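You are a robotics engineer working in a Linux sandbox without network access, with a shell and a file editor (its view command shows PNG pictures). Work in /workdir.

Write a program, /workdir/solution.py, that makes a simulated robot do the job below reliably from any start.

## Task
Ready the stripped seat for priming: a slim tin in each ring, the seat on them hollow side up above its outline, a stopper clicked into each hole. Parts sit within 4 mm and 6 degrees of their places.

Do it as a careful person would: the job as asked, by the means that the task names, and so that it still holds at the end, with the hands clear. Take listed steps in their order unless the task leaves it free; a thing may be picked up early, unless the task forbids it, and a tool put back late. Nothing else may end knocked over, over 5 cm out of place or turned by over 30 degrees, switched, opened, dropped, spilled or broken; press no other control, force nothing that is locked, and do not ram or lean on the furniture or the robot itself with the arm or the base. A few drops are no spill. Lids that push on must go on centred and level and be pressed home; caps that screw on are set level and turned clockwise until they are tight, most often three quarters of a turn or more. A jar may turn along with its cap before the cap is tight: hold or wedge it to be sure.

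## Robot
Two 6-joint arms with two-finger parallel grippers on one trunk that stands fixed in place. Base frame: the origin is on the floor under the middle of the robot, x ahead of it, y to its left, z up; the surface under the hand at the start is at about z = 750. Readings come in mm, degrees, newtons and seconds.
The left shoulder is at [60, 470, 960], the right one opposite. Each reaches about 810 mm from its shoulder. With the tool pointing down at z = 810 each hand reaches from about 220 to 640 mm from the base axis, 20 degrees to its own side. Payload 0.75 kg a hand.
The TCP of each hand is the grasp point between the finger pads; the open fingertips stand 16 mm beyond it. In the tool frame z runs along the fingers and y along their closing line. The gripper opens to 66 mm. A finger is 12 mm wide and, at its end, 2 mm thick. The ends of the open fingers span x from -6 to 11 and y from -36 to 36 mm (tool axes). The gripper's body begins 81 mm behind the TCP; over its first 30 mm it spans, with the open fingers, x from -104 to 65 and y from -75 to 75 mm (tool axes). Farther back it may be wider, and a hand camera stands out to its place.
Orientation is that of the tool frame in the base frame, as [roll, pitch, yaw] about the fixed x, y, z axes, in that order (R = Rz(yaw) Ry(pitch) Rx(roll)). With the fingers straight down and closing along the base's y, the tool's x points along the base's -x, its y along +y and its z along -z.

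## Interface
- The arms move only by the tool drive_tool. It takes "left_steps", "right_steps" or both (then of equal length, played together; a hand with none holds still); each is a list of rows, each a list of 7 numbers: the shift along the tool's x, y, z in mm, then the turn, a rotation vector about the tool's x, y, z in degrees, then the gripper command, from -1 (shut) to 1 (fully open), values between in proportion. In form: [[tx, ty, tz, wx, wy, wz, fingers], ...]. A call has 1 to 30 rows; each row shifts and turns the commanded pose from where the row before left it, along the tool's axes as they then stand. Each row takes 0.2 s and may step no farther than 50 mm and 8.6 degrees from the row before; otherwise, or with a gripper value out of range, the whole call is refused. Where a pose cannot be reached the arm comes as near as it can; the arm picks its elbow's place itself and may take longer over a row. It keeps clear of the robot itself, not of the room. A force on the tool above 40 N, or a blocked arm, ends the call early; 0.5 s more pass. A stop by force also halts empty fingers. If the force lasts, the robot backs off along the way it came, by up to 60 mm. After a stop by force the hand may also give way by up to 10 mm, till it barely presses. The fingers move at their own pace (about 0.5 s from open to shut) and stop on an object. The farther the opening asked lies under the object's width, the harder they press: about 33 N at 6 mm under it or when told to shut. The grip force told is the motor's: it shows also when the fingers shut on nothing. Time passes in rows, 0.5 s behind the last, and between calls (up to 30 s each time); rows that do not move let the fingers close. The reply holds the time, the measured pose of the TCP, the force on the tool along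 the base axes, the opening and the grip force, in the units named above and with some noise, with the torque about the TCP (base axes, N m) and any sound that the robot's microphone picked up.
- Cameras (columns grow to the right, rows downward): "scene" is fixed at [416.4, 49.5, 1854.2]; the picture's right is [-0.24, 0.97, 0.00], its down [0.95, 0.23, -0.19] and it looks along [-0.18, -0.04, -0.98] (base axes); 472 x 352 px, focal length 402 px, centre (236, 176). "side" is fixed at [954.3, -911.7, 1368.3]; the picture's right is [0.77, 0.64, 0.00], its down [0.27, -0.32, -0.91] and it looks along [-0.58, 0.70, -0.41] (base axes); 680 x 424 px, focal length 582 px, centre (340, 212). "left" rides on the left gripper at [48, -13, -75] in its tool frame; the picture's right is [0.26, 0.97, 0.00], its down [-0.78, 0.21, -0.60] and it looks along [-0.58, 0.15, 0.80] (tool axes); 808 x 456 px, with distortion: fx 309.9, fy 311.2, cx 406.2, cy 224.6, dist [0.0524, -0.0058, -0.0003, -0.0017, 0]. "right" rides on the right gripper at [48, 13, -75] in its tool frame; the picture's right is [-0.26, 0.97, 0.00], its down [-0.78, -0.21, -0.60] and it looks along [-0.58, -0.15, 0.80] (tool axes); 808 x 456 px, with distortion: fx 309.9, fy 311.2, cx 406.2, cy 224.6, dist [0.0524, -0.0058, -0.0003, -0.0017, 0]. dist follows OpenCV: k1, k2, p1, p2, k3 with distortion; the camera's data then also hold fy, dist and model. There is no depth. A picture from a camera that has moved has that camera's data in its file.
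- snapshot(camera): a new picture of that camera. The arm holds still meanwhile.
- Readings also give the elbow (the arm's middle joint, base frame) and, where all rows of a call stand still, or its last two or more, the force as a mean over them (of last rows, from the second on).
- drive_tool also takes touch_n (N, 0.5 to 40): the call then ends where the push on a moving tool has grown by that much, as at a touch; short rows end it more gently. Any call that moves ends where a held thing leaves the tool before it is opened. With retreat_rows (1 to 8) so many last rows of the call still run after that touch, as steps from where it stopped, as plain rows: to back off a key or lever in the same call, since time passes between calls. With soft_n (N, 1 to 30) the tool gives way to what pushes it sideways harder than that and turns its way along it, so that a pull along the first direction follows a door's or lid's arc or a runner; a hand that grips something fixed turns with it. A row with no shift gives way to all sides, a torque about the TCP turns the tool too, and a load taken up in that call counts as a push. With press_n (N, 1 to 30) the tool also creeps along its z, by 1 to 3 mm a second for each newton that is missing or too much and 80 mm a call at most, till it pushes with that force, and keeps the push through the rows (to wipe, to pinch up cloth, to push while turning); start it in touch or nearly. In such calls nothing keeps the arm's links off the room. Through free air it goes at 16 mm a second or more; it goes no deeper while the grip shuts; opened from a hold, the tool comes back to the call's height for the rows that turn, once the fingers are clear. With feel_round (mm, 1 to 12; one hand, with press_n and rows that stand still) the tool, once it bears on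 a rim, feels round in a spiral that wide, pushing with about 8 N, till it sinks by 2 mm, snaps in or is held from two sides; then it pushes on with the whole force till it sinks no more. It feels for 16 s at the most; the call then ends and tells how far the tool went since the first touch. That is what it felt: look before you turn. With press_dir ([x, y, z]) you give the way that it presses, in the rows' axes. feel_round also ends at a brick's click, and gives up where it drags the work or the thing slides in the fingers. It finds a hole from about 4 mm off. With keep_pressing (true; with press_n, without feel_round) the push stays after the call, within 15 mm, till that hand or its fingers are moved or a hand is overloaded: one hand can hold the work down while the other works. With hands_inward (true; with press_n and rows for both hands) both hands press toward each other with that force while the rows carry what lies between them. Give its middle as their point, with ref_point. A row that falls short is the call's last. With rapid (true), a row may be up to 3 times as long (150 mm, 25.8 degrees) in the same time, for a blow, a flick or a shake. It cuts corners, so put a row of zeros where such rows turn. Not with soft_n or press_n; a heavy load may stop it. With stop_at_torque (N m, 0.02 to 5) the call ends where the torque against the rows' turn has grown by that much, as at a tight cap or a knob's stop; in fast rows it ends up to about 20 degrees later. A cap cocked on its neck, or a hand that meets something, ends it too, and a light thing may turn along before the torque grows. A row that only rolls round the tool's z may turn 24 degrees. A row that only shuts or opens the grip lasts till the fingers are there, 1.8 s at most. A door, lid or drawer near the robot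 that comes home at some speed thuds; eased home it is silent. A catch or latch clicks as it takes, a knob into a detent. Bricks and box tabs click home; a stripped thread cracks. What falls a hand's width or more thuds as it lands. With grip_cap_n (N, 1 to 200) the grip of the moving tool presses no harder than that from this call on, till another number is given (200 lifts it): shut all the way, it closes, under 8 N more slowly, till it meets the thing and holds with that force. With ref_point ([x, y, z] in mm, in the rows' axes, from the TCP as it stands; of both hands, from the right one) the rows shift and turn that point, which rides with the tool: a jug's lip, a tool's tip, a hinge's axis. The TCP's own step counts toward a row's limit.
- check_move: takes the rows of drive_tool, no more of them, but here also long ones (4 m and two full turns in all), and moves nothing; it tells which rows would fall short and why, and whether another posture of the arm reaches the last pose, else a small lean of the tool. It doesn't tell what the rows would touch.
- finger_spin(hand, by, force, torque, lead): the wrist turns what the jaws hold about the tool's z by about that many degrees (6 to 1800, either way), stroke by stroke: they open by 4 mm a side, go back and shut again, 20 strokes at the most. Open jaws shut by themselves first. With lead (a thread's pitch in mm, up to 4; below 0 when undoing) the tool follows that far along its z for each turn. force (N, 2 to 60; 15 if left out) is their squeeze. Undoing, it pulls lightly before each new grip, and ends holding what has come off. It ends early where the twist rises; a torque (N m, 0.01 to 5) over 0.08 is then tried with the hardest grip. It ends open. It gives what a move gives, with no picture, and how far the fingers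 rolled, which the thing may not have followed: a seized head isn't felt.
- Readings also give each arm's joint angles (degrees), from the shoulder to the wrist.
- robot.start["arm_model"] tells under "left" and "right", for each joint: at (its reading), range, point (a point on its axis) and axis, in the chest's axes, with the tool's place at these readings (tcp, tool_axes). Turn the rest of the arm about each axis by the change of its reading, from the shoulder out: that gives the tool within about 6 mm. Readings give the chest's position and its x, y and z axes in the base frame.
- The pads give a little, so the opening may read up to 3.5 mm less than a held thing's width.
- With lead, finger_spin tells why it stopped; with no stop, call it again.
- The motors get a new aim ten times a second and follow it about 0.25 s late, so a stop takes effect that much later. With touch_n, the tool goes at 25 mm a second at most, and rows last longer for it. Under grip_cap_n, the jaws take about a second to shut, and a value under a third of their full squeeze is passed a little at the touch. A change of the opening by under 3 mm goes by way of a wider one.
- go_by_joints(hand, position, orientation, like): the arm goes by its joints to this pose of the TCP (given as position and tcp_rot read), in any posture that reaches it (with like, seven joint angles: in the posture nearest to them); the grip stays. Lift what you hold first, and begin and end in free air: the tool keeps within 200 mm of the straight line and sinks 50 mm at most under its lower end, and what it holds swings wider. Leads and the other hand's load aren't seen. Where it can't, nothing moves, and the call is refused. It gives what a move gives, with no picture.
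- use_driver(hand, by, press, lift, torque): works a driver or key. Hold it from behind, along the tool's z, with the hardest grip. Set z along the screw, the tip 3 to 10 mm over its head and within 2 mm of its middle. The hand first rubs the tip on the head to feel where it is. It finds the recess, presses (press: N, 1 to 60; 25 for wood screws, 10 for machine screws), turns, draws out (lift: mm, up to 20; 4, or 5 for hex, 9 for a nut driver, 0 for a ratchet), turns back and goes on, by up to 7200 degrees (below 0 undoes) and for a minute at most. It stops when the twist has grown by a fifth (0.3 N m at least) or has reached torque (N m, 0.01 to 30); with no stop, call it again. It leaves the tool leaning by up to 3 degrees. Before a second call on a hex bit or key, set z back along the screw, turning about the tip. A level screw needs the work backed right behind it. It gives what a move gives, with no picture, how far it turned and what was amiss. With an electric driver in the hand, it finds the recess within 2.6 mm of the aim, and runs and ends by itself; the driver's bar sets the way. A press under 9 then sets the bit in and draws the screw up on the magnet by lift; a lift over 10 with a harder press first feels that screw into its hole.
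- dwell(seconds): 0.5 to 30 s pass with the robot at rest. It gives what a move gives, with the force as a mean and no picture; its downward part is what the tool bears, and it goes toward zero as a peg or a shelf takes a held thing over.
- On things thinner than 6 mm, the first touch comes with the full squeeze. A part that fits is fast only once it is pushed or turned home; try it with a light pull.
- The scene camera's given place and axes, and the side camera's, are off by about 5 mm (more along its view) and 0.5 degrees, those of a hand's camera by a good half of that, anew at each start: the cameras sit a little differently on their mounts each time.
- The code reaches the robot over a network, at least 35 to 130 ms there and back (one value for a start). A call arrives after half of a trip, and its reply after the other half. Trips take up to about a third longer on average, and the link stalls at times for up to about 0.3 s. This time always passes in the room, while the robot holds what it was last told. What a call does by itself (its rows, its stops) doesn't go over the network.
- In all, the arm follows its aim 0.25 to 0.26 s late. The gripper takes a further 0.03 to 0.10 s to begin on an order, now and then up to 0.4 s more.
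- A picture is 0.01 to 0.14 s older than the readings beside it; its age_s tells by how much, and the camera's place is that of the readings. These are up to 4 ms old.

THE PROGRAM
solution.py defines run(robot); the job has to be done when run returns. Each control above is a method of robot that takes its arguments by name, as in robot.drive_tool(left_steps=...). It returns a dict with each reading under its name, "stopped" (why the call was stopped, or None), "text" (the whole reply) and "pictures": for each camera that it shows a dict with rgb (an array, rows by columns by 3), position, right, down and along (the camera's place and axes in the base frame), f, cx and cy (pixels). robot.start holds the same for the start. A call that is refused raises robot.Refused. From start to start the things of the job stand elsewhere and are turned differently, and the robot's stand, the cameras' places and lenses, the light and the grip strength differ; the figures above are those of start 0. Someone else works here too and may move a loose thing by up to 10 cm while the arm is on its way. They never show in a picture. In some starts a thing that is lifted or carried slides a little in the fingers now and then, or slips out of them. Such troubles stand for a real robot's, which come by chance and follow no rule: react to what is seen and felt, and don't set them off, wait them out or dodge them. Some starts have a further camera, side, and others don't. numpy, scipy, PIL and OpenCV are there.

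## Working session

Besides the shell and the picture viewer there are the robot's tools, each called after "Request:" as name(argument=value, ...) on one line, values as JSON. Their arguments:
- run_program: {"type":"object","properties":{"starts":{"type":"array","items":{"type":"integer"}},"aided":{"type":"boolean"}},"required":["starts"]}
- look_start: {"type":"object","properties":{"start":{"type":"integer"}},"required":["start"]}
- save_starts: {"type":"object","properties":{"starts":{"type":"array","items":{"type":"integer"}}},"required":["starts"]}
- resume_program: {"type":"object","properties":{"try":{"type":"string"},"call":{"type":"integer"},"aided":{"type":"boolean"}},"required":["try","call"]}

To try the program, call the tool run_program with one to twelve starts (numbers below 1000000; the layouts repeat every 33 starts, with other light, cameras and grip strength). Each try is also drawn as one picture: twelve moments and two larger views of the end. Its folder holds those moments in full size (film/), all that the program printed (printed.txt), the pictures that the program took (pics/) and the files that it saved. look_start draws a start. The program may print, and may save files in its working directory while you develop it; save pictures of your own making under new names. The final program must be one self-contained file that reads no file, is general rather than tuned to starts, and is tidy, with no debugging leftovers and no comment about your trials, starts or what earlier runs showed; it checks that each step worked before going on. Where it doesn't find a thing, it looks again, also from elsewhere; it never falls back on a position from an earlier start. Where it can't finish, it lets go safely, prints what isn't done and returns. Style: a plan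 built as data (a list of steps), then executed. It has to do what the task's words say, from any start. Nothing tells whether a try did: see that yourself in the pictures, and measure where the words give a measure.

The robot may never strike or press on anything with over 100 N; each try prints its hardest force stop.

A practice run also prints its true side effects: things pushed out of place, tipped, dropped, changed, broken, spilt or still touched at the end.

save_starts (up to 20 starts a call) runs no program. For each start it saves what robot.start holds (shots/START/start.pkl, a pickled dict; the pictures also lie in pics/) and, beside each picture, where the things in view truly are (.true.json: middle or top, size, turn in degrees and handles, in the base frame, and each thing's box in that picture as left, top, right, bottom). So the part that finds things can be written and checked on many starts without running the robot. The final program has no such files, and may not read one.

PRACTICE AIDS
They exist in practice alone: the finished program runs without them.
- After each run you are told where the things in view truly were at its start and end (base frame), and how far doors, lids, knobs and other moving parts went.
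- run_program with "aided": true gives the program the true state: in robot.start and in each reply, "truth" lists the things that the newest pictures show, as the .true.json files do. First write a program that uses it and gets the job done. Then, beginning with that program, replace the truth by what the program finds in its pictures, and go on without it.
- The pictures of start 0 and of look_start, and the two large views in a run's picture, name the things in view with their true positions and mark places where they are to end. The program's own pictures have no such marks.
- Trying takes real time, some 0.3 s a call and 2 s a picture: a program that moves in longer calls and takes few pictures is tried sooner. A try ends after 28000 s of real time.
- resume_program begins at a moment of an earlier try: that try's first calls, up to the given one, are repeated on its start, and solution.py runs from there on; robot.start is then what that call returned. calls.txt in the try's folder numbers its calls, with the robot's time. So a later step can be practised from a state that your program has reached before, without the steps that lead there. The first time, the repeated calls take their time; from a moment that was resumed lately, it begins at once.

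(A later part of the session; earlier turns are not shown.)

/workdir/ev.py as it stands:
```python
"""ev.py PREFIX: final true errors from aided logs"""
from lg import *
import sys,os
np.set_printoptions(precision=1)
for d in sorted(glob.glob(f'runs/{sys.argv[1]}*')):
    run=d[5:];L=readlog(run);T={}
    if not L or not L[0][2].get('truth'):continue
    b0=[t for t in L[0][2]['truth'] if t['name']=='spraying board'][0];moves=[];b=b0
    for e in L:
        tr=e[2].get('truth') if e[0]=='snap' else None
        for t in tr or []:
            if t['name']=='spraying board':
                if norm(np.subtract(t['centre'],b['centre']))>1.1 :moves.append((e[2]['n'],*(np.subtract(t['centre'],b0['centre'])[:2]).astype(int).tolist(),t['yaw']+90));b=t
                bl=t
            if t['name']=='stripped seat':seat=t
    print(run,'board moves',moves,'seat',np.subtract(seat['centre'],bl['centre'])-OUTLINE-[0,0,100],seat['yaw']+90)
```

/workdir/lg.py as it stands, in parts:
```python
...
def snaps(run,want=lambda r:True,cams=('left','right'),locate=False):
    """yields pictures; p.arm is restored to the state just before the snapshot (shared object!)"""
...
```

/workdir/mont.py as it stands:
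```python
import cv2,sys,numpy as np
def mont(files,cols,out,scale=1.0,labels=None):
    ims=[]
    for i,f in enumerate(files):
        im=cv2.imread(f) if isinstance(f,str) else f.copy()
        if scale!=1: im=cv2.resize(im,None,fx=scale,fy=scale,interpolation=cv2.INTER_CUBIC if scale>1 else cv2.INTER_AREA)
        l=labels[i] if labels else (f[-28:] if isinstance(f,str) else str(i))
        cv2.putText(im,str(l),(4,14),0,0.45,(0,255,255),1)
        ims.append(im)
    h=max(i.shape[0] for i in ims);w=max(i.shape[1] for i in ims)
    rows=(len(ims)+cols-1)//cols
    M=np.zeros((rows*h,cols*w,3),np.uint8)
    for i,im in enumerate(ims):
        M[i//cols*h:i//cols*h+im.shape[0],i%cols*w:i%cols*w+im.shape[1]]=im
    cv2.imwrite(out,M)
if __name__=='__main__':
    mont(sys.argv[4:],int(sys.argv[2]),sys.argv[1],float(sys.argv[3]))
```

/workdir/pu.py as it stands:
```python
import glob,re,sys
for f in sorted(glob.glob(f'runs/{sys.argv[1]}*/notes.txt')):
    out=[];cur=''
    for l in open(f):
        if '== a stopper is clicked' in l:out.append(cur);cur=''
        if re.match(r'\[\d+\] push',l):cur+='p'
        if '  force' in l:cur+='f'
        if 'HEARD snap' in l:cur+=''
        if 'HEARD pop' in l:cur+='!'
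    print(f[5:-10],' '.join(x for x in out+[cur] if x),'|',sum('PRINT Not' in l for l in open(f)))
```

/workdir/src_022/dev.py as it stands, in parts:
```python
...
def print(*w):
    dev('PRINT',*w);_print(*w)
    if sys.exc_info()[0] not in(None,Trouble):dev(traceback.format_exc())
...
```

```bash
cd /workdir; ls runs | tail -15; cat nt.sh dump.py lg.py; grep -n "PRINT\|STOP\|==" runs/022_start47/notes.txt | cut -c1-170 | head -40
```

```text
020_start65
021_start24
021_start39
022_start43
022_start44
022_start47
022_start49
022_start50
022_start51
022_start52
022_start53
022_start55
022_start56
022_start61
022_start64
#!/bin/bash
# nt.sh RUN n0 n1 : compact notes
awk -v a=${2:-0} -v b=${3:-99999} '{n=$1;gsub(/[][]/,"",n); if(n+0>=a&&n+0<=b)print}' runs/$1/notes.txt | sed 's/(array(/(/; s/), array(/ /; s/  */ /g; s/\[ /[/g; s/look_at_seat/LS/; s/check_hold/CH/; s/ seat / /; s/tilt 0 //g; s/stopper/st/g' | cut -c1-170
"""dump.py RUN n0 n1 : tool places (board frame), forces and truth"""
from lg import *
import sys
run,n0,n1=sys.argv[1],int(sys.argv[2]),int(sys.argv[3]);L=readlog(run);body=Body(FR(run,L))
tr=L[0][2].get('truth');b=np.array([t for t in tr if t['name']=='spraying board'][0]['centre']) if tr else 0
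np.set_printoptions(precision=1);last=None
for e in L[1:]:
    r=e[2]
    if e[0]=='refused':print('refused',r);continue
    body.readings.update(r)
    if 'arms' in r and r['n']<=n0:
        for a,st in zip(body.arms,r['arms']):
            for k,v in st.items():setattr(a,k,v)
    if n0<=r['n']<=n1:
        if e[0]=='snap':
            print(r['n'],'snap',e[1],'/'.join(r['tag'].split('/')[-2:]),'; '.join(f"{t.kind[:2]} {t.middle.round().astype(int)} t{t.t['tilt']}"+(f" y{t.t['yaw']+90}" if t.kind=='seat' else '') for t in true_things(r,b)));continue
        print(r['n'],'/'.join(r['tag'].split('/')[-3:]),*[f"{a.name[0].upper()}{'*' if a.name+'_steps' in e[1] else ''} {a.tool[:3,3]} F{a.reading('wrist_force').round().astype(int)} w{a.opening}" for a in body.arms if len(sys.argv)<5 or a.name[0] in sys.argv[4]],r.get('stopped') or '',r.get('heard') or '')
from lib import *
import pickle,glob,json
from mont import mont
from rp import dg,dec,true_things,draw,ba
np.set_printoptions(precision=2,suppress=True,linewidth=200)
def readlog(run): return [e for f in sorted(glob.glob(f'runs/{run}/log*.pkl')) for e in pickle.load(open(f,'rb'))]
class FR:
    def __init__(s,run,L):
        s.start=dict(L[0][2]);s.start['pictures']={}
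        for f in glob.glob(f'runs/{run}/pics/000_*.png'):
            c=json.load(open(f[:-4]+'.json'));c['rgb']=cv2.imread(f)[...,::-1].copy();s.start['pictures'][f.split('000_')[-1][:-4]]=c
    def snapshot(s,camera): return {'pictures':{camera:s.c}}
def snaps(run,want=lambda r:True,cams=('left','right'),locate=False):
    """yields pictures; p.arm is restored to the state just before the snapshot (shared object!)"""
    L=readlog(run);f=FR(run,L);body=Body(f)
    tr=L[0][2].get('truth');b=np.array([t for t in tr if t['name']=='spraying board'][0]['centre']) if tr else np.zeros(3)
    for e in L:
        if e[0]!='snap' or e[1] not in cams or 'arms' not in e[2] or not want(e[2]):continue
        r=e[2];body.readings.update(r);f.c=dec(e[3])
        for a,st in zip(body.arms,r['arms']):
            for k,v in st.items():setattr(a,k,copy.deepcopy(v))
            a.held=st['held'] and Thing(*st['held'])
        if e[1] in('left','right'):
            a=body.arms[e[1]=='right'];p=a.snap();p.arm=a
        else:p=body.snap(e[1]);p.T=r['scene'];a=None
        p.things=[Thing(*t) for t in r['things']];p.true=true_things(r,b);p.tag=r['tag'];p.n=r['n'];p.run=run;p.name=e[1];p.r=r;p.body=body
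        if a:
            p.held=a.held
            if locate:p.fit=a.locate(p,[t.hull() for t in p.true])
            p.tool=a.tool;p.mount=a.mount.copy()
        yield p
1:[0] == the board is found clock 0.00 [0.  0.  0.  0.  0.  0.  0.9 0.3] [0.  0.  0.  0.  0.  0.  0.9 0.3]
2:[21] == the parts are found clock 40.00 [0.  0.  0.  0.  0.  0.  1.1 0.5] [ 0.  -0.1  0.1  0.1  0.  -0.   1.   0.4]
9:[30] == no stopper is in the way clock 52.90 [0.  0.  0.  0.  0.  0.  1.1 0.5] [ 0.1  0.1  0.   0.1 -0.  -0.1  1.   0.5]
15:[59] == no stopper is in the way clock 108.70 [0.  0.  0.  0.  0.  0.  1.1 0.5] [-0.1 -0.3 -0.1  0.1  0.3  0.   1.2  0.5]
21:[88] == no stopper is in the way clock 151.30 [0.  0.  0.  0.  0.  0.  1.1 0.5] [-0.  -0.2 -0.2 -0.3  0.1  0.3  1.2  0.4]
27:[115] == no stopper is in the way clock 192.30 [0.  0.  0.  0.  0.  0.  1.1 0.5] [-0.1 -0.3 -0.1  0.   0.2  0.   1.1  0.6]
38:[179] PRINT Not yet so that no stopper is in the way: a tin is not where it was.
39:[179] == the parts are found clock 262.50 [0.  0.  0.  0.  0.  0.  1.1 0.5] [-0.1  0.5  0.1  0.   0.2  0.   1.7  0.5]
46:[188] == no stopper is in the way clock 275.00 [0.  0.  0.  0.  0.  0.  1.1 0.5] [ 0.  -0.3 -0.1  0.2  0.   0.1  1.5  0.6]
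52:[216] == no stopper is in the way clock 322.30 [0.  0.  0.  0.  0.  0.  1.1 0.5] [ 0.  -0.4  0.2  0.2 -0.1 -0.   1.3  0.4]
53:[216] PRINT Not yet so that no stopper is in the way: no hand can get at a stopper that is in the way.
54:[216] == the parts are found clock 322.30 [0.  0.  0.  0.  0.  0.  1.1 0.5] [ 0.  -0.4  0.2  0.2 -0.1 -0.   1.3  0.4]
61:[229] == no stopper is in the way clock 350.50 [0.1 0.3 0.  0.1 0.  0.  1.  0.5] [0.  0.  0.  0.  0.  0.  0.9 0.4]
62:[229] PRINT Not yet so that no stopper is in the way: no hand can get at a stopper that is in the way.
63:[229] == the parts are found clock 350.50 [0.1 0.3 0.  0.1 0.  0.  1.  0.5] [0.  0.  0.  0.  0.  0.  0.9 0.4]
70:[242] == no stopper is in the way clock 399.00 [ 0.1  0.  -0.  -0.1  0.1  0.   0.9  0.5] [0.  0.  0.  0.  0.  0.  1.  0.6]
71:[242] PRINT Not yet so that no stopper is in the way: no hand can get at a stopper that is in the way.
72:[242] == the parts are found clock 399.00 [ 0.1  0.  -0.  -0.1  0.1  0.   0.9  0.5] [0.  0.  0.  0.  0.  0.  1.  0.6]
79:[255] == no stopper is in the way clock 438.40 [ 0.1 -0.1  0.1 -0.1 -0.   0.1  0.9  0.5] [0.  0.  0.  0.  0.  0.  1.  0.6]
80:[255] PRINT Not yet so that no stopper is in the way: no hand can get at a stopper that is in the way.
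81:[255] == the parts are found clock 438.40 [ 0.1 -0.1  0.1 -0.1 -0.   0.1  0.9  0.5] [0.  0.  0.  0.  0.  0.  1.  0.6]
88:[268] == no stopper is in the way clock 477.00 [-0.1  0.1 -0.   0.1  0.1 -0.   0.9  0.4] [0.  0.  0.  0.  0.  0.  0.9 0.5]
89:[268] PRINT Not yet so that no stopper is in the way: no hand can get at a stopper that is in the way.
90:[268] == the parts are found clock 477.00 [-0.1  0.1 -0.   0.1  0.1 -0.   0.9  0.4] [0.  0.  0.  0.  0.  0.  0.9 0.5]
97:[281] == no stopper is in the way clock 527.60 [ 0.  -0.1  0.1  0.  -0.1 -0.1  0.9  0.5] [0.  0.  0.  0.  0.  0.  0.9 0.6]
98:[281] PRINT Not yet so that no stopper is in the way: no hand can get at a stopper that is in the way.
99:[281] == the parts are found clock 527.60 [ 0.  -0.1  0.1  0.  -0.1 -0.1  0.9  0.5] [0.  0.  0.  0.  0.  0.  0.9 0.6]
106:[294] == no stopper is in the way clock 565.30 [ 0.   0.   0.  -0.1  0.  -0.   0.9  0.5] [0.  0.  0.  0.  0.  0.  1.  0.6]
107:[294] PRINT Not yet so that no stopper is in the way: no hand can get at a stopper that is in the way.
108:[294] == the parts are found clock 565.30 [ 0.   0.   0.  -0.1  0.  -0.   0.9  0.5] [0.  0.  0.  0.  0.  0.  1.  0.6]
115:[307] == no stopper is in the way clock 603.20 [-0.   0.1 -0.1  0.1  0.1 -0.   0.9  0.5] [0.  0.  0.  0.  0.  0.  1.  0.5]
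116:[307] PRINT Not yet so that no stopper is in the way: no hand can get at a stopper that is in the way.
117:[307] == the parts are found clock 603.20 [-0.   0.1 -0.1  0.1  0.1 -0.   0.9  0.5] [0.  0.  0.  0.  0.  0.  1.  0.5]
124:[320] == no stopper is in the way clock 653.70 [-0.   0.  -0.  -0.1  0.  -0.1  0.8  0.5] [0.  0.  0.  0.  0.  0.  1.  0.6]
125:[320] PRINT Not yet so that no stopper is in the way: no hand can get at a stopper that is in the way.
126:[320] == the parts are found clock 653.70 [-0.   0.  -0.  -0.1  0.  -0.1  0.8  0.5] [0.  0.  0.  0.  0.  0.  1.  0.6]
133:[335] PRINT Not done: no stopper is in the way; a tin stands in each ring; the seat lies within reach of both hands; the seat lies on the tins; the seat lies above it
```

```bash
cd /workdir; ./nt.sh 022_start47 0 216; python dump.py 022_start47 140 180 r | cut -c1-220
```

```text
[0] == the board is found clock 0.00 [0. 0. 0. 0. 0. 0. 0.9 0.3] [0. 0. 0. 0. 0. 0. 0.9 0.3]
[21] == the parts are found clock 40.00 [0. 0. 0. 0. 0. 0. 1.1 0.5] [0. -0.1 0.1 0.1 0. -0. 1. 0.4]
[30] [0.2 257.4 8. ] yaw 0.1 | err [0.2 0.4 0. ] yaw 0.0
[30] tin [50.4 -236.7 46.3] tilt 1 | err [-1.6 0.3 0.3] tilt 0
[30] tin [-69.5 -181.3 44.8] tilt 1 | err [0.5 -0.3 -1.2] tilt 0
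[30] st [83.2 -151.6 11.3] tilt 1 | err [0.2 0.4 -1.7] tilt 0
[30] st [-12.2 -27.7 6.1] tilt 94 | err [2.8 4.3 -6.9] tilt 0
[30] st [-117.7 -102.9 1.9] | err [0.3 0.1 -2.1] tilt 0
[30] == no st is in the way clock 52.90 [0. 0. 0. 0. 0. 0. 1.1 0.5] [0.1 0.1 0. 0.1 -0. -0.1 1. 0.5]
[32] inspect right st [-117.1 -103.5 4.1] | err [0.9 -0.5 0.1] tilt 0
[44] CH right [3.5 -0.1 12.1] axis [-21.6 1.2 -97.6] w 12.20 0.62 st [-117.1 -104.3 41.1] tilt 1 | err [1.9 -1.3 0.1] tilt 1
[46] CH right [3.7 -0. 11.8] axis [-22. 0.7 -97.5] w 12.20 0.66 st [14.5 -364.3 54.7] tilt 1 | err [0.5 1.7 -1.3] tilt 0
[49] CH right [4. 0.1 11.2] axis [-20.9 1.4 -97.8] w 12.20 0.70 st [14.6 -364.4 30.1] tilt 1 | err [-0.4 1.6 -1.9] tilt 1
[59] inspect right st [14.8 -364.9 13.7] tilt 1 | err [-0.2 2.1 0.7] tilt 0
[59] == no st is in the way clock 108.70 [0. 0. 0. 0. 0. 0. 1.1 0.5] [-0.1 -0.3 -0.1 0.1 0.3 0. 1.2 0.5]
[61] inspect right st [82.5 -151.6 13.5] | err [-0.5 0.4 0.5] tilt 0
[73] CH right [5.6 -0.1 12.3] axis [-66.1 0.5 -75. ] w 11.40 0.81 st [82. -153.6 50.2] tilt 1 | err [-1. 0.4 0.2] tilt 0
[76] CH right [5.5 -0.1 12.8] axis [-66. 1. -75.2] w 11.40 0.79 st [75.8 -379.6 53.8] tilt 1 | err [0.8 2.4 -0.2] tilt 1
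[79] CH right [5.3 -0.1 13.3] axis [-67.1 1.4 -74.1] w 11.40 0.76 st [75. -379.6 28.5] tilt 1 | err [1. 3.4 -0.5] tilt 1
[88] inspect right st [75.3 -380.4 14.4] | err [-0.7 1.6 1.4] tilt 0
[88] == no st is in the way clock 151.30 [0. 0. 0. 0. 0. 0. 1.1 0.5] [-0. -0.2 -0.2 -0.3 0.1 0.3 1.2 0.4]
[90] inspect right tin [-70. -181.3 45.9] tilt 1 | err [0. -0.3 -0.1] tilt 0
[102] CH right [2.9 0.1 25.3] axis [-0.5 -0.1 -100. ] w 54.90 0.59 tin [-70.2 -181.8 81.5] | err [0.8 0.2 -1.5] tilt 1
[104] CH right [2.8 0.1 25.1] axis [-0.3 0. -100. ] w 54.90 0.65 tin [13.4 -469.9 77.4] | err [0.4 1.1 -1.6] tilt 0
[107] CH right [2.9 0.1 25.2] axis [-0.4 -0.1 -100. ] w 54.90 0.69 tin [14.6 -470.2 52.1] | err [0.6 0.8 -1.9] tilt 1
[115] inspect right tin [13.5 -470. 36.2] tilt 1 | err [-0.5 1. -0.8] tilt 0
[115] == no st is in the way clock 192.30 [0. 0. 0. 0. 0. 0. 1.1 0.5] [-0.1 -0.3 -0.1 0. 0.2 0. 1.1 0.6]
[117] inspect right tin [51. -237.4 46.3] tilt 1 | err [-1. -0.4 0.3] tilt 0
[130] CH right [1.2 0.1 25.9] axis [0.5 -0.7 -100. ] w 54.80 0.68 tin [51.4 -236.2 79.7] tilt 1 | err [-0.6 -0.2 -1.3] tilt 0
[132] CH right [1.3 0.1 25.9] axis [0.3 -0.9 -100. ] w 54.80 0.76 tin [-42.3 -333.7 87.5] | err [0.7 0.3 -1.5] tilt 0
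[135] CH right [1.3 0.1 25.8] axis [0.4 -0.8 -100. ] w 54.80 0.73 tin [-44.8 -334.9 62.8] | err [0.2 -0.9 -1.2] tilt 1
[143] CH right [2.6 0.6 24.7] axis [-5.8 -3.2 -99.8] w 55.50 0.65 tin [-47.7 -335. 83.9] tilt 4 | err [0.3 -0. -2.1] tilt 4
[146] CH right [2.6 0.6 24.7] axis [-5.8 -3.3 -99.8] w 55.50 0.66 tin [-48.1 -336.5 54.7] tilt 1 | err [-0.1 -0.5 -1.3] tilt 1
[154] CH right [3.7 0.9 23.6] axis [-11.6 -6.2 -99.1] w 55.60 0.71 tin [-49.3 -335.7 83.3] tilt 4 | err [-0.3 -0.7 -1.7] tilt 5
[157] CH right [3.7 0.9 23.5] axis [-11.6 -6.3 -99.1] w 55.60 0.68 tin [-46.9 -336. 55.1] tilt 1 | err [0.1 -1. -0.9] tilt 1
[165] CH right [4.4 1.1 22.2] axis [-15.3 -8.2 -98.5] w 55.70 0.70 tin [-50.8 -337.2 78.8] tilt 4 | err [0.2 -0.2 -1.2] tilt 4
[168] CH right [4.3 1.1 22.1] axis [-14.6 -8.4 -98.6] w 55.70 0.70 tin [-49. -336.6 54.7] tilt 1 | err [-0. -0.6 -1.3] tilt 1
[179] PRINT Not yet so that no st is in the way: a tin is not where it was.
[179] == the parts are found clock 262.50 [0. 0. 0. 0. 0. 0. 1.1 0.5] [-0.1 0.5 0.1 0. 0.2 0. 1.7 0.5]
[188] [0.2 257.5 8. ] yaw 0.1 | err [0.2 -0.5 0. ] yaw 0.0
[188] tin [28.1 -337.6 29.5] tilt 89 | err [-0.9 1.4 1.5] tilt 90
[188] tin [13.5 -469.3 37.1] tilt 1 | err [-0.5 1.7 0.1] tilt 0
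[188] st [75.5 -381.2 12. ] | err [-0.5 0.8 -1. ] tilt 0
[188] st [-15.8 -46.2 22.2] | err [-0.8 -14.2 9.2] tilt 0
[188] st [24.9 -381.2 8.1] tilt 84 | err [-1.1 0.8 1.1] tilt 92
[188] == no st is in the way clock 275.00 [0. 0. 0. 0. 0. 0. 1.1 0.5] [0. -0.3 -0.1 0.2 0. 0.1 1.5 0.6]
[190] inspect right st [-15. -32. 12.5] | err [0. -0. -0.5] tilt 0
[202] CH right [7.5 -0.1 11.3] axis [-56.2 -0.2 -82.7] w 11.80 0.84 st [-17.3 -30.2 54.4] | err [-0.3 0.8 0.4] tilt 0
[204] CH right [7.8 -0.2 11.1] axis [-56.1 -0.2 -82.8] w 11.80 0.81 st [-94.5 -440.7 40.5] tilt 1 | err [-0.5 1.3 -1.5] tilt 1
[207] CH right [7.9 -0.1 10.9] axis [-55.8 0.5 -83. ] w 11.80 0.68 st [-92. -440. 18.9] | err [-0. 1. -1.1] tilt 0
[216] inspect right st [-89.6 -441. 3.6] | err [-0.6 1. -0.4] tilt 0
[216] == no st is in the way clock 322.30 [0. 0. 0. 0. 0. 0. 1.1 0.5] [0. -0.4 0.2 0.2 -0.1 -0. 1.3 0.4]
[216] PRINT Not yet so that no st is in the way: no hand can get at a st that is in the way.
[216] == the parts are found clock 322.30 [0. 0. 0. 0. 0. 0. 1.1 0.5] [0. -0.4 0.2 0.2 -0.1 -0. 1.3 0.4]
140 move/put/settle R* [ -42.6 -334.    80. ] F[-2 -2 17] w54.8  
141 move/put/slide R* [ -39.3 -333.3   79. ] F[-2 -4 25] w55.5  
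142 move/put/slide R* [ -45.1 -333.8  108.6] F[ 0  0 -7] w55.5  
143 snap right put/look se [  0 257   8] t0 y0.0; ti [  14 -471   37] t0; ti [ -48 -335   86] t4; st [-15 -32  13] t0; st [  15 -367   13] t0; st [  76 -382   13] t0
144 put/near/slide R* [ -45.1 -334.7   91.4] F[ 8  5 -3] w55.5  
145 put/near/slide R* [ -46.8 -335.3   79.6] F[1 0 4] w55.5  
146 snap right put/look se [  0 257   8] t0 y0.0; ti [  14 -471   37] t0; ti [ -48 -336   56] t1; st [-15 -32  13] t0; st [  15 -367   13] t0; st [  76 -382   13] t0
147 put/near/slide R* [ -44.  -334.    81.6] F[ 0  0 -6] w55.5  
148 put/near/slide R* [ -41.8 -333.3   79.1] F[-1 -1 20] w55.5  
149 move/put/settle R* [ -40.9 -332.9   79.2] F[ 2 -2 22] w55.4  
150 move/put/settle R* [ -41.3 -333.3   78.8] F[ 3  1 22] w55.4  
151 move/put/settle R* [ -41.5 -333.3   78.8] F[ 3  1 24] w55.2  
152 move/put/slide R* [ -39.2 -333.    78. ] F[ 2 -4 31] w55.6  
153 move/put/slide R* [ -47.4 -334.4  107.1] F[ 0  0 -7] w55.6  
154 snap right put/look se [  0 257   8] t0 y0.0; ti [  14 -471   37] t0; ti [ -49 -335   85] t5; st [-15 -32  13] t0; st [  15 -367   13] t0; st [  76 -382   13] t0
155 put/near/slide R* [ -48.3 -335.2   89.4] F[ 7  3 -3] w55.6  
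156 put/near/slide R* [ -46.5 -334.5   78.9] F[-8 -4  5] w55.6  
157 snap right put/look se [  0 257   8] t0 y0.0; ti [  14 -471   37] t0; ti [ -47 -335   56] t1; st [-15 -32  13] t0; st [  15 -367   13] t0; st [  76 -382   13] t0
158 put/near/slide R* [ -45.  -333.6   78.7] F[ 8  4 -4] w55.6  
159 put/near/slide R* [ -42.9 -332.3   78.6] F[-2 -1 23] w55.6  
160 move/put/settle R* [ -42.2 -331.9   78.8] F[ 0 -1 25] w55.6  
161 move/put/settle R* [ -42.1 -333.    77.7] F[-3 -1 21] w55.7  
162 move/put/settle R* [ -42.8 -333.5   77.5] F[ 2  0 25] w55.6  
163 move/put/slide R* [ -41.  -332.6   76.8] F[-2 -5 31] w55.7  
164 move/put/slide R* [ -49.  -335.6  101.2] F[ 0  0 -7] w55.7  
165 snap right put/look se [  0 258   8] t0 y0.0; ti [  14 -471   37] t0; ti [ -51 -337   80] t4; st [-15 -32  13] t0; st [  15 -367   13] t0; st [  76 -382   13] t0
166 put/near/slide R* [ -48.  -334.8   90.5] F[ 6  3 -2] w55.7  
167 put/near/slide R* [ -48.4 -335.1   77.1] F[-6 -2 16] w55.7  
168 snap right put/look se [  0 258   8] t0 y0.0; ti [  14 -471   37] t0; ti [ -49 -336   56] t1; st [-15 -32  13] t0; st [  15 -367   13] t0; st [  76 -382   13] t0
169 put/near/slide R* [ -43.6 -332.6   77.1] F[-10  -4  16] w55.7  
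170 put/near/slide R* [ -41.8 -331.6   77.1] F[ 1  0 26] w56.0  
171 move/put/settle R* [ -41.8 -332.3   76.4] F[ 2 -1 27] w56.2  
172 move/put/settle R* [ -42.8 -332.9   76. ] F[ 2  2 29] w56.2  
173 move/put/settle R* [ -43.5 -332.7   75.3] F[ 5  4 30] w56.2  
174 move/put/slide R* [ -41.5 -332.5   74.6] F[-2 -1 33] w56.0  
175 release/open_to/open_to R* [ -52.6 -339.6   47. ] F[1 1 3] w66.0  
176 put/release/relax R* [ -53.5 -340.1   46.5] F[2 1 2] w66.0  
177 move/put/release R* [ -68.1 -341.3  113.1] F[ 0 -1 -5] w66.0  
178 view/travel/go R* [ -65.7 -360.8  179.2] F[ 6  4 -1] w66.0  
179 snap right inspect/look se [  0 258   8] t0 y0.0; ti [  14 -471   37] t0; ti [  29 -339   28] t90; st [-15 -32  13] t0; st [  26 -382    7] t92; st [  76 -382   13] t0
180 overview/park/go R* [-166.4 -711.6  287.1] F[-1  0 -5] w66.0  
```

```bash
cd /workdir; cat src/c_models.py | head -90; grep -n "PRINT\|STOP\|==" runs/022_start64/notes.txt | cut -c1-130 | head -30
```

```text
# ---------------------------------------------------------------- the things' shapes

def saddle(grow, z, count):
    """Points, tangents and outward normals of the seat's contour, grown by so many millimetres."""
    (rear_y, rear_r), (nose_y, nose_r) = SADDLE
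    rear_r, nose_r = rear_r + grow, nose_r + grow
    slant = np.arcsin((rear_r - nose_r) / (rear_y - nose_y))
    ends = np.cumsum([rear_r * (np.pi / 2 + slant), (rear_y - nose_y) * np.cos(slant), nose_r * (np.pi / 2 - slant)])
    s = (np.arange(count) + 0.5) / count * 2 * ends[2] - ends[2]
    a = np.interp(abs(s), [0, *ends], [0, np.pi / 2 + slant, np.pi / 2 + slant, np.pi]) * np.sign(s)
    out = np.column_stack([np.sin(a), np.cos(a), 0 * a])
    radius = np.interp(abs(s), ends[:2], [rear_r, nose_r])
    points = out * radius[:, None] + np.outer(np.interp(abs(s), ends[:2], [rear_y, nose_y]), Y) + z * Z
    return points, np.cross(Z, out), out


def saddle_distance(points):
    """Distance beyond the seat's contour, seen from above."""
    (rear_y, rear_r), (nose_y, nose_r) = SADDLE
    sin = (rear_r - nose_r) / (rear_y - nose_y)
    x, y = abs(points[:, 0]), points[:, 1]
    at = np.clip(y + x * sin / np.sqrt(1 - sin ** 2), nose_y, rear_y)
    return np.hypot(x, y - at) - nose_r - sin * (at - nose_y)


def drum(radius, z0, z1, count=16):
    return np.vstack([circle([0, 0, z], radius, count, "any").points for z in (z0, z1)])


def box(low, high):
    return np.array([[x, y, z] for x in (low[0], high[0]) for y in (low[1], high[1]) for z in (low[2], high[2])], float)


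SADDLE = ((59.8, 94.2), (-113.6, 40.4))     # the two circles that the seat's contour wraps: y, radius
OUTLINE = np.array([0.0, -85.0, 0.0])
RINGS = np.array([[0.0, -163.0, 0.0], [0.0, -27.0, 0.0]])
RING_RADIUS, RING_HEIGHT = 31.5, 8.0
RACK = np.array([[-58.3, y, 10.0] for y in (-391.3, -343.3, -295.3)])
BOARD_HALF, BENCH = np.array([109.0, 418.0]), -9.0
BENCH_IN_BASE = 750.0
RACK_HALF = np.array([13.0, 72.0])
TIN_RADIUS, TIN_HEIGHT = 27.3, 92.0
TIN_BANDS = (10.0, 24.5, 31.3, 84.4)     # heights of the label's lower edge, its pale stripe, and its upper edge
STOPPER_RADIUS, STOPPER_HEIGHT, STEM = 7.0, 26.0, 4.5
STOPPER_PROFILE = [(2.2, 0), (3.4, 1.5), (3.4, 4.2), (7.4, 4.25), (7.4, 6.15), (5.8, 7.0), (5.8, 21.0), (6.72, 23.5),
                   (6.72, 24.8), (5.9, 26.0)]
SEAT_HEIGHT, SEAT_WALL, SEAT_FLOOR = 16.0, 4.0, 3.9
SEAT_WEIGHT_AT = np.array([0.0, 12.0, 0.0])
HOLES = np.array([[0.0, -121.6, 7.55], [-57.7, 61.6, 7.55], [57.7, 61.6, 7.55]])


def board_edges():
    points, tangents, out = saddle(0.0, 0.0, 200)
    edges = Edges(points + OUTLINE, tangents, out, "line", 2.0)
    for ring in RINGS:
        edges += circle(ring + RING_HEIGHT * Z, RING_RADIUS, 48, "steel", 4.0)
    for hole in RACK:
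        edges += circle(hole, 4.2, 8, "brighter")
    for side in (-1, 1):
        edges += segment([side * BOARD_HALF[0], -240, 0], [side * BOARD_HALF[0], 40, 0], 30, side * X, "warmer")
    return edges


BOARD = board_edges()


def seat_edges(eye):
    """The edges of the seat, hollow side up, that show from the point eye."""
    def over_rim(points):
        sight = eye - points
        return saddle_distance(points + sight * ((SEAT_HEIGHT - points[:, 2]) / sight[:, 2])[:, None]) < -2.5

    def contour(grow, z, way, kind):
        points, tangents, out = saddle(grow, z, 120)
        return Edges(points, tangents, way * out, kind)

    edges, floor = contour(0, SEAT_HEIGHT, 1, "any"), contour(-4.3, SEAT_FLOOR, -1, "brighter")
    slope = ((eye - edges.points) * edges.across).sum(1) / (eye[2] - SEAT_HEIGHT)
    near = np.linalg.norm(eye - edges.points, axis=1) < 210
    edges += floor[over_rim(floor.points)] + contour(-0.2, 6.5, 1, "any")[slope > 0.3]
    edges += contour(-1.6, SEAT_HEIGHT, 1, "brighter")[near] + contour(-1.6, 5.8, -1, "brighter")[near & (slope < -0.35)]
    for hole in HOLES:
        base = circle([*hole[:2], SEAT_FLOOR], 8.85, 20, "brighter")
        sight = unit(eye - base.points)
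        boss = base[(sight * base.across).sum(1) * 3.9 + sight[:, 2] * 3.1 > 0.5]
        boss += circle(hole, 5.7, 16, "brighter", outward=-1) + circle(hole, 3.8, 12, "brighter")
        edges += boss[over_rim(boss.points)]
    return edges

1:[0] == the board is found clock 0.00 [0.  0.  0.  0.  0.  0.  0.9 0.3] [0.  0.  0.  0.  0.  0.  0.9 0.3]
2:[21] == the parts are found clock 39.10 [0.  0.  0.  0.  0.  0.  0.9 0.5] [ 0.1 -0.2  0.2 -0.1 -0.   0.1  1.1  0.5]
9:[30] == no stopper is in the way clock 52.50 [0.  0.  0.  0.  0.  0.  0.9 0.5] [-0.   0.3 -0.2  0.2  0.2 -0.2  1.1  0.6]
15:[60] == a tin stands in each ring clock 110.20 [0.  0.  0.  0.  0.  0.  0.9 0.5] [-0.1 -0.4  0.3  0.2 -0.2 -0.1  1.4  0.2]
21:[89] == a tin stands in each ring clock 148.80 [ 0.  -0.1 -0.2  0.   0.1 -0.1  1.1  0.6] [0.  0.  0.  0.  0.  0.  1.2 0.2]
27:[118] == the seat lies within reach of both hands clock 188.60 [0.  0.  0.  0.  0.  0.  1.1 0.6] [ 0.1 -0.4  0.  -0.1 -0.1 -0.1
30:[135] == the seat lies within reach of both hands clock 234.90 [ 0.  -0.2 -0.   0.2 -0.   0.   0.9  0.5] [0.  0.  0.  0.  0.  0
32:[138] == the seat lies on the tins clock 238.40 [ 0.1 -0.2 -0.1  0.   0.1  0.2  0.9  0.5] [0.  0.  0.  0.  0.  0.  1.2 0.3]
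40:[168] lift_the_seat/carry STOP stopped in row 13 (left hand): the held thing left the tool; the commanded pose is now the measu
41:[168] PRINT Not yet so that the seat lies on the tins: the seat was stopped or lost on its way.
42:[172] == the parts are found clock 323.40 [-0.1 -0.2  0.   0.  -0.1 -0.1  0.9  0.6] [ 0.  -0.3  0.2 -0.1  0.1  0.3  1.3  0.3]
50:[186] == a tin stands in each ring clock 375.10 [0.  0.  0.  0.  0.  0.  0.8 0.5] [ 0.   0.1 -0.3  0.2  0.1 -0.   1.2  0.3]
51:[186] PRINT Not yet so that a tin stands in each ring: no hand can get at a tin.
52:[188] == the parts are found clock 385.20 [0.  0.  0.  0.  0.  0.  0.8 0.5] [ 0.   0.1 -0.3  0.2  0.1 -0.   1.2  0.3]
60:[208] == a tin stands in each ring clock 454.60 [0.  0.  0.  0.  0.  0.  0.7 0.5] [ 0.   0.   0.   0.1 -0.1 -0.1  1.1  0.4]
61:[208] PRINT Not yet so that a tin stands in each ring: no hand can get at a tin.
62:[208] == the parts are found clock 454.60 [0.  0.  0.  0.  0.  0.  0.7 0.5] [ 0.   0.   0.   0.1 -0.1 -0.1  1.1  0.4]
70:[225] == a tin stands in each ring clock 523.00 [0.  0.  0.  0.  0.  0.  0.7 0.6] [-0.1 -0.   0.2  0.  -0.1 -0.1  1.   0.4]
71:[225] PRINT Not yet so that a tin stands in each ring: no hand can get at a tin.
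72:[225] == the parts are found clock 523.00 [0.  0.  0.  0.  0.  0.  0.7 0.6] [-0.1 -0.   0.2  0.  -0.1 -0.1  1.   0.4]
80:[242] == no stopper is in the way clock 590.00 [0.  0.  0.  0.  0.  0.  0.8 0.6] [-0.1  0.1 -0.3  0.1  0.2  0.   1.   0.4]
81:[242] PRINT Not yet so that no stopper is in the way: no hand can get at a stopper that is in the way.
82:[242] == the parts are found clock 590.00 [0.  0.  0.  0.  0.  0.  0.8 0.6] [-0.1  0.1 -0.3  0.1  0.2  0.   1.   0.4]
90:[259] == a tin stands in each ring clock 657.90 [0.  0.  0.  0.  0.  0.  0.8 0.6] [-0.1 -0.2  0.3  0.1 -0.2 -0.2  1.   0.5]
91:[259] PRINT Not yet so that a tin stands in each ring: no hand can get at a tin.
92:[259] == the parts are found clock 657.90 [0.  0.  0.  0.  0.  0.  0.8 0.6] [-0.1 -0.2  0.3  0.1 -0.2 -0.2  1.   0.5]
100:[276] == a tin stands in each ring clock 727.50 [0.  0.  0.  0.  0.  0.  0.8 0.6] [-0.   0.2 -0.2  0.1  0.1 -0.   1.   0.5]
101:[276] PRINT Not yet so that a tin stands in each ring: no hand can get at a tin.
102:[276] == the parts are found clock 727.50 [0.  0.  0.  0.  0.  0.  0.8 0.6] [-0.   0.2 -0.2  0.1  0.1 -0.   1.   0.5]
110:[293] == a tin stands in each ring clock 797.00 [0.  0.  0.  0.  0.  0.  0.9 0.6] [-0.1 -0.   0.2  0.1 -0.  -0.1  0.9  0.3]
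```

```bash
cd /workdir; ./nt.sh 022_start64 118 186 | cut -c1-220; python dump.py 022_start64 158 176 | cut -c1-250; ls runs/022_start64 runs/022_start64/film
```

```text
[118] inspect right tin [0.5 -162. 45.6] tilt 1 | err [0.5 0. -0.4] tilt 0
[118] == the lies within reach of both hands clock 188.60 [0. 0. 0. 0. 0. 0. 1.1 0.6] [0.1 -0.4 0. -0.1 -0.1 -0.1 1.2 0.2]
[122] LS left [-16.2 266.2 7.8] yaw -5.0 | err [0.8 0.2 -0.2] yaw -5.0 ([72, 207] [95., 81.]))
[125] LS left [-17.6 267. 7.9] yaw -5.0 | err [-0.6 1. -0.1] yaw -5.0 ([38, 174] [100., 78.]))
[135] == the lies within reach of both hands clock 234.90 [0. -0.2 -0. 0.2 -0. 0. 0.9 0.5] [0. 0. 0. 0. 0. 0. 1.2 0.3]
[138] LS left [-48.3 95.9 7.8] yaw -23.1 | err [-0.3 -0.1 -0.2] yaw -23.0 ([76, 202] [97., 83.]))
[138] == the lies on the tins clock 238.40 [0.1 -0.2 -0.1 0. 0.1 0.2 0.9 0.5] [0. 0. 0. 0. 0. 0. 1.2 0.3]
[142] LS right [-48.9 95.7 7.9] yaw -23.0 | err [-0.9 -0.3 -0.1] yaw -23.0 ([113, 235] [95., 70.]))
[146] LS left [-49.3 96.6 7.7] yaw -23.2 | err [-1.3 0.6 -0.3] yaw -23.0 ([106, 193] [100., 59.]))
[146] measure_seat [-49. 95.9 7.7] yaw -23.1 | err [-1. -0.1 -0.3] yaw -23.0
[152] LS left [-48.4 96.6 8. ] yaw -23.1 | err [-0.4 0.6 -0. ] yaw -23.0 ([0, 40] [0., 100.]))
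[158] LS right [-49. 95.2 7.9] yaw -23.2 | err [-1. -0.8 -0.1] yaw -23.0 ([14, 162] [100., 58.]))
[166] lifted left [0.9 0.5 -1.6 0.7 -0.8 -0.1] 0.63 4.20
[167] lifted right [-0. 0.2 3.8 3.1 0.8 -0.1] 0.55 2.70
[168] lift_the_seat/carry STOP stopped in row 13 (left hand): the held thing left the tool; the commanded pose is now the measured one HEARD None
[168] PRINT Not yet so that the lies on the tins: the seat was stopped or lost on its way.
[172] == the parts are found clock 323.40 [-0.1 -0.2 0. 0. -0.1 -0.1 0.9 0.6] [0. -0.3 0.2 -0.1 0.1 0.3 1.3 0.3]
[186] inspect right tin [-0.9 -164.7 45.6] tilt 1 | err [0.1 -0.7 -0.4] tilt 0
[186] [-57.5 21. 8. ] yaw -11.6 | err [-0.5 -1. -7. ] tilt 3 yaw -11.0
[186] tin [9.7 -102.6 34.3] tilt 98 | err [-2.3 5.4 6.3] tilt 90
[186] tin [-0.9 -164.7 45.6] tilt 1 | err [0.1 -0.7 -0.4] tilt 0
[186] st [41.4 -396.6 14.2] tilt 1 | err [-1.6 -1.6 1.2] tilt 0
[186] st [46.4 -341.2 14.2] tilt 1 | err [-1.6 -2.2 1.2] tilt 0
[186] st [-10.2 -389.3 15.8] tilt 1 | err [-1.2 -2.3 2.8] tilt 0
[186] == a tin stands in each ring clock 375.10 [0. 0. 0. 0. 0. 0. 0.8 0.5] [0. 0.1 -0.3 0.2 0.1 -0. 1.2 0.3]
[186] PRINT Not yet so that a tin stands in each ring: no hand can get at a tin.
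158 snap right pinch/look_at_seat se [-48  96   8] t0 y-23.0; ti [  1 -28  46] t0; ti [   0 -162   46] t0; st [  -9 -387   13] t0; st [  48 -339   13] t0; st [  43 -395   13] t0
159 pinch/near/slide L [ 45.9 211.7  18.9] F[0 0 1] w22.1 R* [-128.9    0.8   52.2] F[ -6 -11   2] w22.1  
160 pinch/near/slide L [ 45.8 211.9  18.7] F[-1 -1  2] w22.1 R* [-130.5    0.7   43.3] F[1 2 3] w22.1  
161 pinch/near/slide L [ 45.7 212.   18.4] F[-1 -1  2] w22.1 R* [-130.3    2.4   36.4] F[-5 -8  2] w22.1  
162 pinch/near/slide L [ 45.8 212.1  18.2] F[0 0 2] w22.1 R* [-130.4    1.5   28.5] F[1 1 3] w22.1  
163 pinch/near/slide L [ 45.8 212.2  18. ] F[-1  0  2] w22.1 R* [-130.6    1.9   22.3] F[-5 -9  2] w22.1  
164 grip_seat/shut_on_rim/open_to L* [ 45.9 212.7  18. ] F[0 0 5] w4.3 R* [-130.3    3.4   22.8] F[ -7 -13   3] w3.4  
165 lift_the_seat/carry L* [ 44.1 210.2  40. ] F[-1  0 -6] w4.2 R* [-131.4    0.4   38.3] F[ 4 11 -7] w2.7  
166 snap left lift_the_seat se [-49  94  26] t2 y-23.0; ti [  1 -28  46] t0; ti [   0 -162   46] t0; st [  -9 -387   13] t0; st [  48 -339   13] t0; st [  43 -395   13] t0
167 snap right lift_the_seat se [-49  94  26] t2 y-23.0; ti [  1 -28  46] t0; ti [   0 -162   46] t0; st [  -9 -387   13] t0; st [  48 -339   13] t0; st [  43 -395   13] t0
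168 lift_the_seat/carry L* [ 47.6 164.4 134.9] F[ 7 -3  1] w0.1 R* [-104.4  -67.4  142.1] F[-6 -6  1] w0.0 stopped in row 13 (left hand): the held thing left the tool; the commanded pose is now the measured one 
169 let_go/stop_holding/relax L* [ 47.1 165.9 135.1] F[10 -5  0] w0.1 R [-104.7  -65.   143.2] F[-3 -5  2] w0.0  
170 let_go/stop_holding L* [ 45.9 166.5 206.7] F[-2  0 -4] w0.1 R [-104.6  -64.6  143.2] F[-2 -4  0] w0.0  
171 let_go/stop_holding/relax L [ 46.1 166.6 207.4] F[-1  1 -4] w0.1 R* [-103.9  -63.3  145. ] F[-3 -5 -2] w0.0  
172 let_go/stop_holding L [ 46.6 166.5 209.1] F[ 0  0 -3] w0.1 R* [-104.3  -78.6  206.7] F[ 5  6 -2] w0.0  
173 overview/park/go L* [-161.6  523.6  296.7] F[5 4 3] w0.1 R [-104.1  -79.4  207.8] F[ 5  6 -2] w0.0  
174 overview/park/rejoin L [-160.1  520.6  295. ] F[-3 -1  0] w0.1 R [-104.1  -79.5  208.1] F[ 4  6 -2] w0.0  
175 overview/park/go L [-159.8  520.3  294.5] F[-2  0 -1] w0.1 R* [-159.6 -753.7  280.9] F[ 6 -4  1] w0.0  
176 overview/park/rejoin L [-159.8  520.3  294.5] F[-2 -1 -1] w0.1 R [-158.7 -756.8  289.3] F[-5  3 -3] w0.0  
runs/022_start64:
calls.txt
film
film.png
log00.pkl
log01.pkl
log02.pkl
log03.pkl
notes.txt
pics
printed.txt
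solution.py

runs/022_start64/film:
00_0s.png
01_34s.png
02_86s.png
03_124s.png
04_174s.png
05_271s.png
06_394s.png
07_584s.png
08_791s.png
09_881s.png
10_999s.png
11_1083s.png
```

```bash
cd /workdir; cat mont.py; python - <<'E'
from lg import *
ps=[p.rgb.copy() if hasattr(p,'rgb') else None for p in snaps('022_start64',lambda r:176<r['n']<187,cams=('left','right','scene'))]
print(len(ps),[None if p is None else p.shape for p in ps])
E
sed -n 1,80p src/b_pictures.py
```

```text
import cv2,sys,numpy as np
def mont(files,cols,out,scale=1.0,labels=None):
    ims=[]
    for i,f in enumerate(files):
        im=cv2.imread(f) if isinstance(f,str) else f.copy()
        if scale!=1: im=cv2.resize(im,None,fx=scale,fy=scale,interpolation=cv2.INTER_CUBIC if scale>1 else cv2.INTER_AREA)
        l=labels[i] if labels else (f[-28:] if isinstance(f,str) else str(i))
        cv2.putText(im,str(l),(4,14),0,0.45,(0,255,255),1)
        ims.append(im)
    h=max(i.shape[0] for i in ims);w=max(i.shape[1] for i in ims)
    rows=(len(ims)+cols-1)//cols
    M=np.zeros((rows*h,cols*w,3),np.uint8)
    for i,im in enumerate(ims):
        M[i//cols*h:i//cols*h+im.shape[0],i%cols*w:i%cols*w+im.shape[1]]=im
    cv2.imwrite(out,M)
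if __name__=='__main__':
    mont(sys.argv[4:],int(sys.argv[2]),sys.argv[1],float(sys.argv[3]))
5 [(352, 472, 3), (456, 808, 3), (456, 808, 3), (456, 808, 3), (456, 808, 3)]

# ---------------------------------------------------------------- pictures and edge fitting

# Channels that depend little on the light, from the logarithms or the relative changes of red, green and blue.
CHANNELS = {"light": lambda c: c.mean(-1), "warm": lambda c: c[..., 0] - c[..., 2], "red": lambda c: c[..., 0] - c[..., 1],
            "green": lambda c: c @ np.float32([-0.7, 1, -0.3]),
            "orange": lambda c: np.minimum(c[..., 0] - c[..., 1], 0.42 * (c[..., 0] - c[..., 2]))}


class Picture:
    """One picture with its lens, its place (T) and a mask of what is hidden."""

    def __init__(self, data):
        self.f = np.array([data["f"], data.get("fy", data["f"])], float)
        self.centre = np.array([data["cx"], data["cy"]], float) - 0.5
        self.dist = np.array(data.get("dist", np.zeros(5)), float)
        u, _, vt = np.linalg.svd(np.array([data["right"], data["down"], data["along"]], float).T)
        self.T = pose(data["position"], u @ vt)
        self.rgb = np.asarray(data["rgb"])[..., :3]
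        self.height, self.width = self.rgb.shape[:2]
        self.soft = cv2.GaussianBlur(self.rgb.astype(np.float32), (0, 0), 0.7) + 8
        self.around = cv2.GaussianBlur(self.soft, (0, 0), 4)
        self.hidden = np.zeros((self.height, self.width), np.uint8)

    def pixels(self, q):
        """Pixels of points given in the camera's own axes."""
        z = np.maximum(q[..., 2], 1e-3)
        x, y = q[..., 0] / z, q[..., 1] / z
        k1, k2, p1, p2, _ = self.dist
        r = np.minimum(x * x + y * y, 4.0)
        x, y = np.clip(x, -20, 20), np.clip(y, -20, 20)
        grow = 1 + k1 * r + k2 * r * r
        return np.stack([x * grow + 2 * p1 * x * y + p2 * (r + 2 * x * x),
                         y * grow + p1 * (r + 2 * y * y) + 2 * p2 * x * y], -1) * self.f + self.centre

    def project(self, points):
        return self.pixels(apply(inv(self.T), points))

    def ray(self, uv):
        lens = np.array([[self.f[0], 0, self.centre[0]], [0, self.f[1], self.centre[1]], [0, 0, 1]])
        q = cv2.undistortPoints(np.array([[uv]], float), lens, self.dist)[0, 0]
        return unit(self.T[:3, :3] @ np.r_[q, 1.0])

    def on_level(self, uv, z):
        ray = self.ray(uv)
        return self.T[:3, 3] + ray * (z - self.T[2, 3]) / min(ray[2], -1e-3)

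    def sample(self, image, uv):
        flat, shape = np.asarray(uv, np.float32).reshape(-1, 2), np.shape(uv)[:-1] + image.shape[2:]
        if len(flat) == 0:
            return np.zeros(shape, image.dtype)
        grid = np.resize(flat, (-(-len(flat) // 1024), 1024, 2))
        got = cv2.remap(image, grid, None, cv2.INTER_LINEAR, borderMode=cv2.BORDER_REPLICATE)
        return got.ravel()[:np.prod(shape, dtype=int)].reshape(shape)

    def channel(self, name, uv):
        return CHANNELS[name](np.log(self.sample(self.soft, uv)))

    def shows(self, q, hidden=None):
        """Which points, in the camera's axes, are in the picture and not hidden."""
        uv = self.pixels(q)
        inside = (q[..., 2] > 10) & (uv > 3).all(-1) & (uv < [self.width - 4, self.height - 4]).all(-1)
        return inside & (self.sample(self.hidden if hidden is None else hidden, uv) == 0)

    def level_grid(self, low, high, z, cell):
        """A grid of points at the height z, their pixels, and which of them show."""
        xs, ys = np.meshgrid(*(np.arange(a, b, cell) for a, b in zip(low, high)), indexing="ij")
        grid = np.dstack([xs, ys, z + 0 * xs])
        return grid, self.project(grid), self.shows(apply(inv(self.T), grid))

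    def silhouette(self, bodies, margin=0, T=None):
        """Mask of the convex hulls of point sets, whose frame is T as seen from the camera."""
        T = inv(self.T) if T is None else T
        mask = np.zeros_like(self.hidden)
        for points in bodies:
            q = apply(T, points)
            if (q[:, 2] > 5).sum() < 3:
                continue
            q[:, 2] = np.maximum(q[:, 2], 5)
            hull = cv2.convexHull(np.clip(self.pixels(q), -4000, 4000).astype(np.float32))
```

```bash
cd /workdir; for s in 50 43 56 44 61 49 55; do echo "== $s"; grep "PRINT\|STOP" runs/022_start$s/notes.txt | grep -v "HEARD snap" | cut -c1-190; done; python ev.py 022; python pu.py 022
```

```text
== 50
[153] PRINT Not yet so that no stopper is in the way: the tin is not in the hand.
[154] let_go/put_away/put/travel/go STOP stopped in row 1 (right hand): the held thing left the tool; the commanded pose is now the measured one HEARD None
[274] lift_the_seat/carry STOP stopped in row 8 (right hand): the held thing left the tool; the commanded pose is now the measured one HEARD None
[274] PRINT Not yet so that the seat lies on the tins: the seat was stopped or lost on its way.
[303] PRINT Not yet so that no stopper is in the way: no hand can get at a stopper that is in the way.
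[322] PRINT Not yet so that no stopper is in the way: no hand can get at a stopper that is in the way.
[516] PRINT Done: the seat is ready for priming.
== 43
[60] PRINT Not yet so that no stopper is in the way: the stopper cannot be taken as it lies.
[348] PRINT Done: the seat is ready for priming.
== 56
[32] PRINT Not yet so that no stopper is in the way: the stopper cannot be taken as it lies.
[325] PRINT Done: the seat is ready for priming.
== 44
[298] PRINT Not yet so that a stopper is clicked into the nose hole: the stopper is not where it was.
[312] PRINT Not yet so that a stopper is clicked into the nose hole: no hand can bring a stopper to its hole.
[429] PRINT Done: the seat is ready for priming.
== 61
[224] PRINT Not yet so that a stopper is clicked into the far rear hole: the stopper cannot be pushed in as it is held.
[421] PRINT Done: the seat is ready for priming.
== 49
[292] PRINT Not yet so that a stopper is clicked into the near rear hole: the stopper is not in the hand.
[396] PRINT Done: the seat is ready for priming.
== 55
[378] PRINT Not yet so that a stopper is clicked into the nose hole: a stopper is not where it was.
[438] PRINT Done: the seat is ready for priming.
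022_start43 board moves [] seat [0. 0. 0.] -1.0
022_start44 board moves [] seat [2. 1. 0.] 0.0
022_start47 board moves [] seat [  0. 343. -92.] 0.0
022_start49 board moves [] seat [-1. -2.  0.] -1.0
022_start50 board moves [] seat [0. 0. 0.] -1.0
022_start51 board moves [] seat [ 1. -1.  0.] 0.0
022_start52 board moves [] seat [-1.  1.  0.] -1.0
022_start53 board moves [] seat [ 0. -2.  0.] 1.0
022_start55 board moves [] seat [0. 0. 0.] 0.0
022_start56 board moves [] seat [1. 0. 0.] 0.0
022_start61 board moves [] seat [ 1. -2.  0.] 1.0
022_start64 board moves [] seat [-57. 107. -85.] -11.0
022_start43 pf pf p | 1
022_start44 pf pff pfp | 2
022_start47  | 11
022_start49 pfpff pf p | 1
022_start50 p p p | 4
022_start51 pfffpfpf pff p | 0
022_start52 p pf p | 0
022_start53 pf pf p | 0
022_start55 p p p | 1
022_start56 pf pf p | 1
022_start61 p pf p | 1
022_start64  | 12
```

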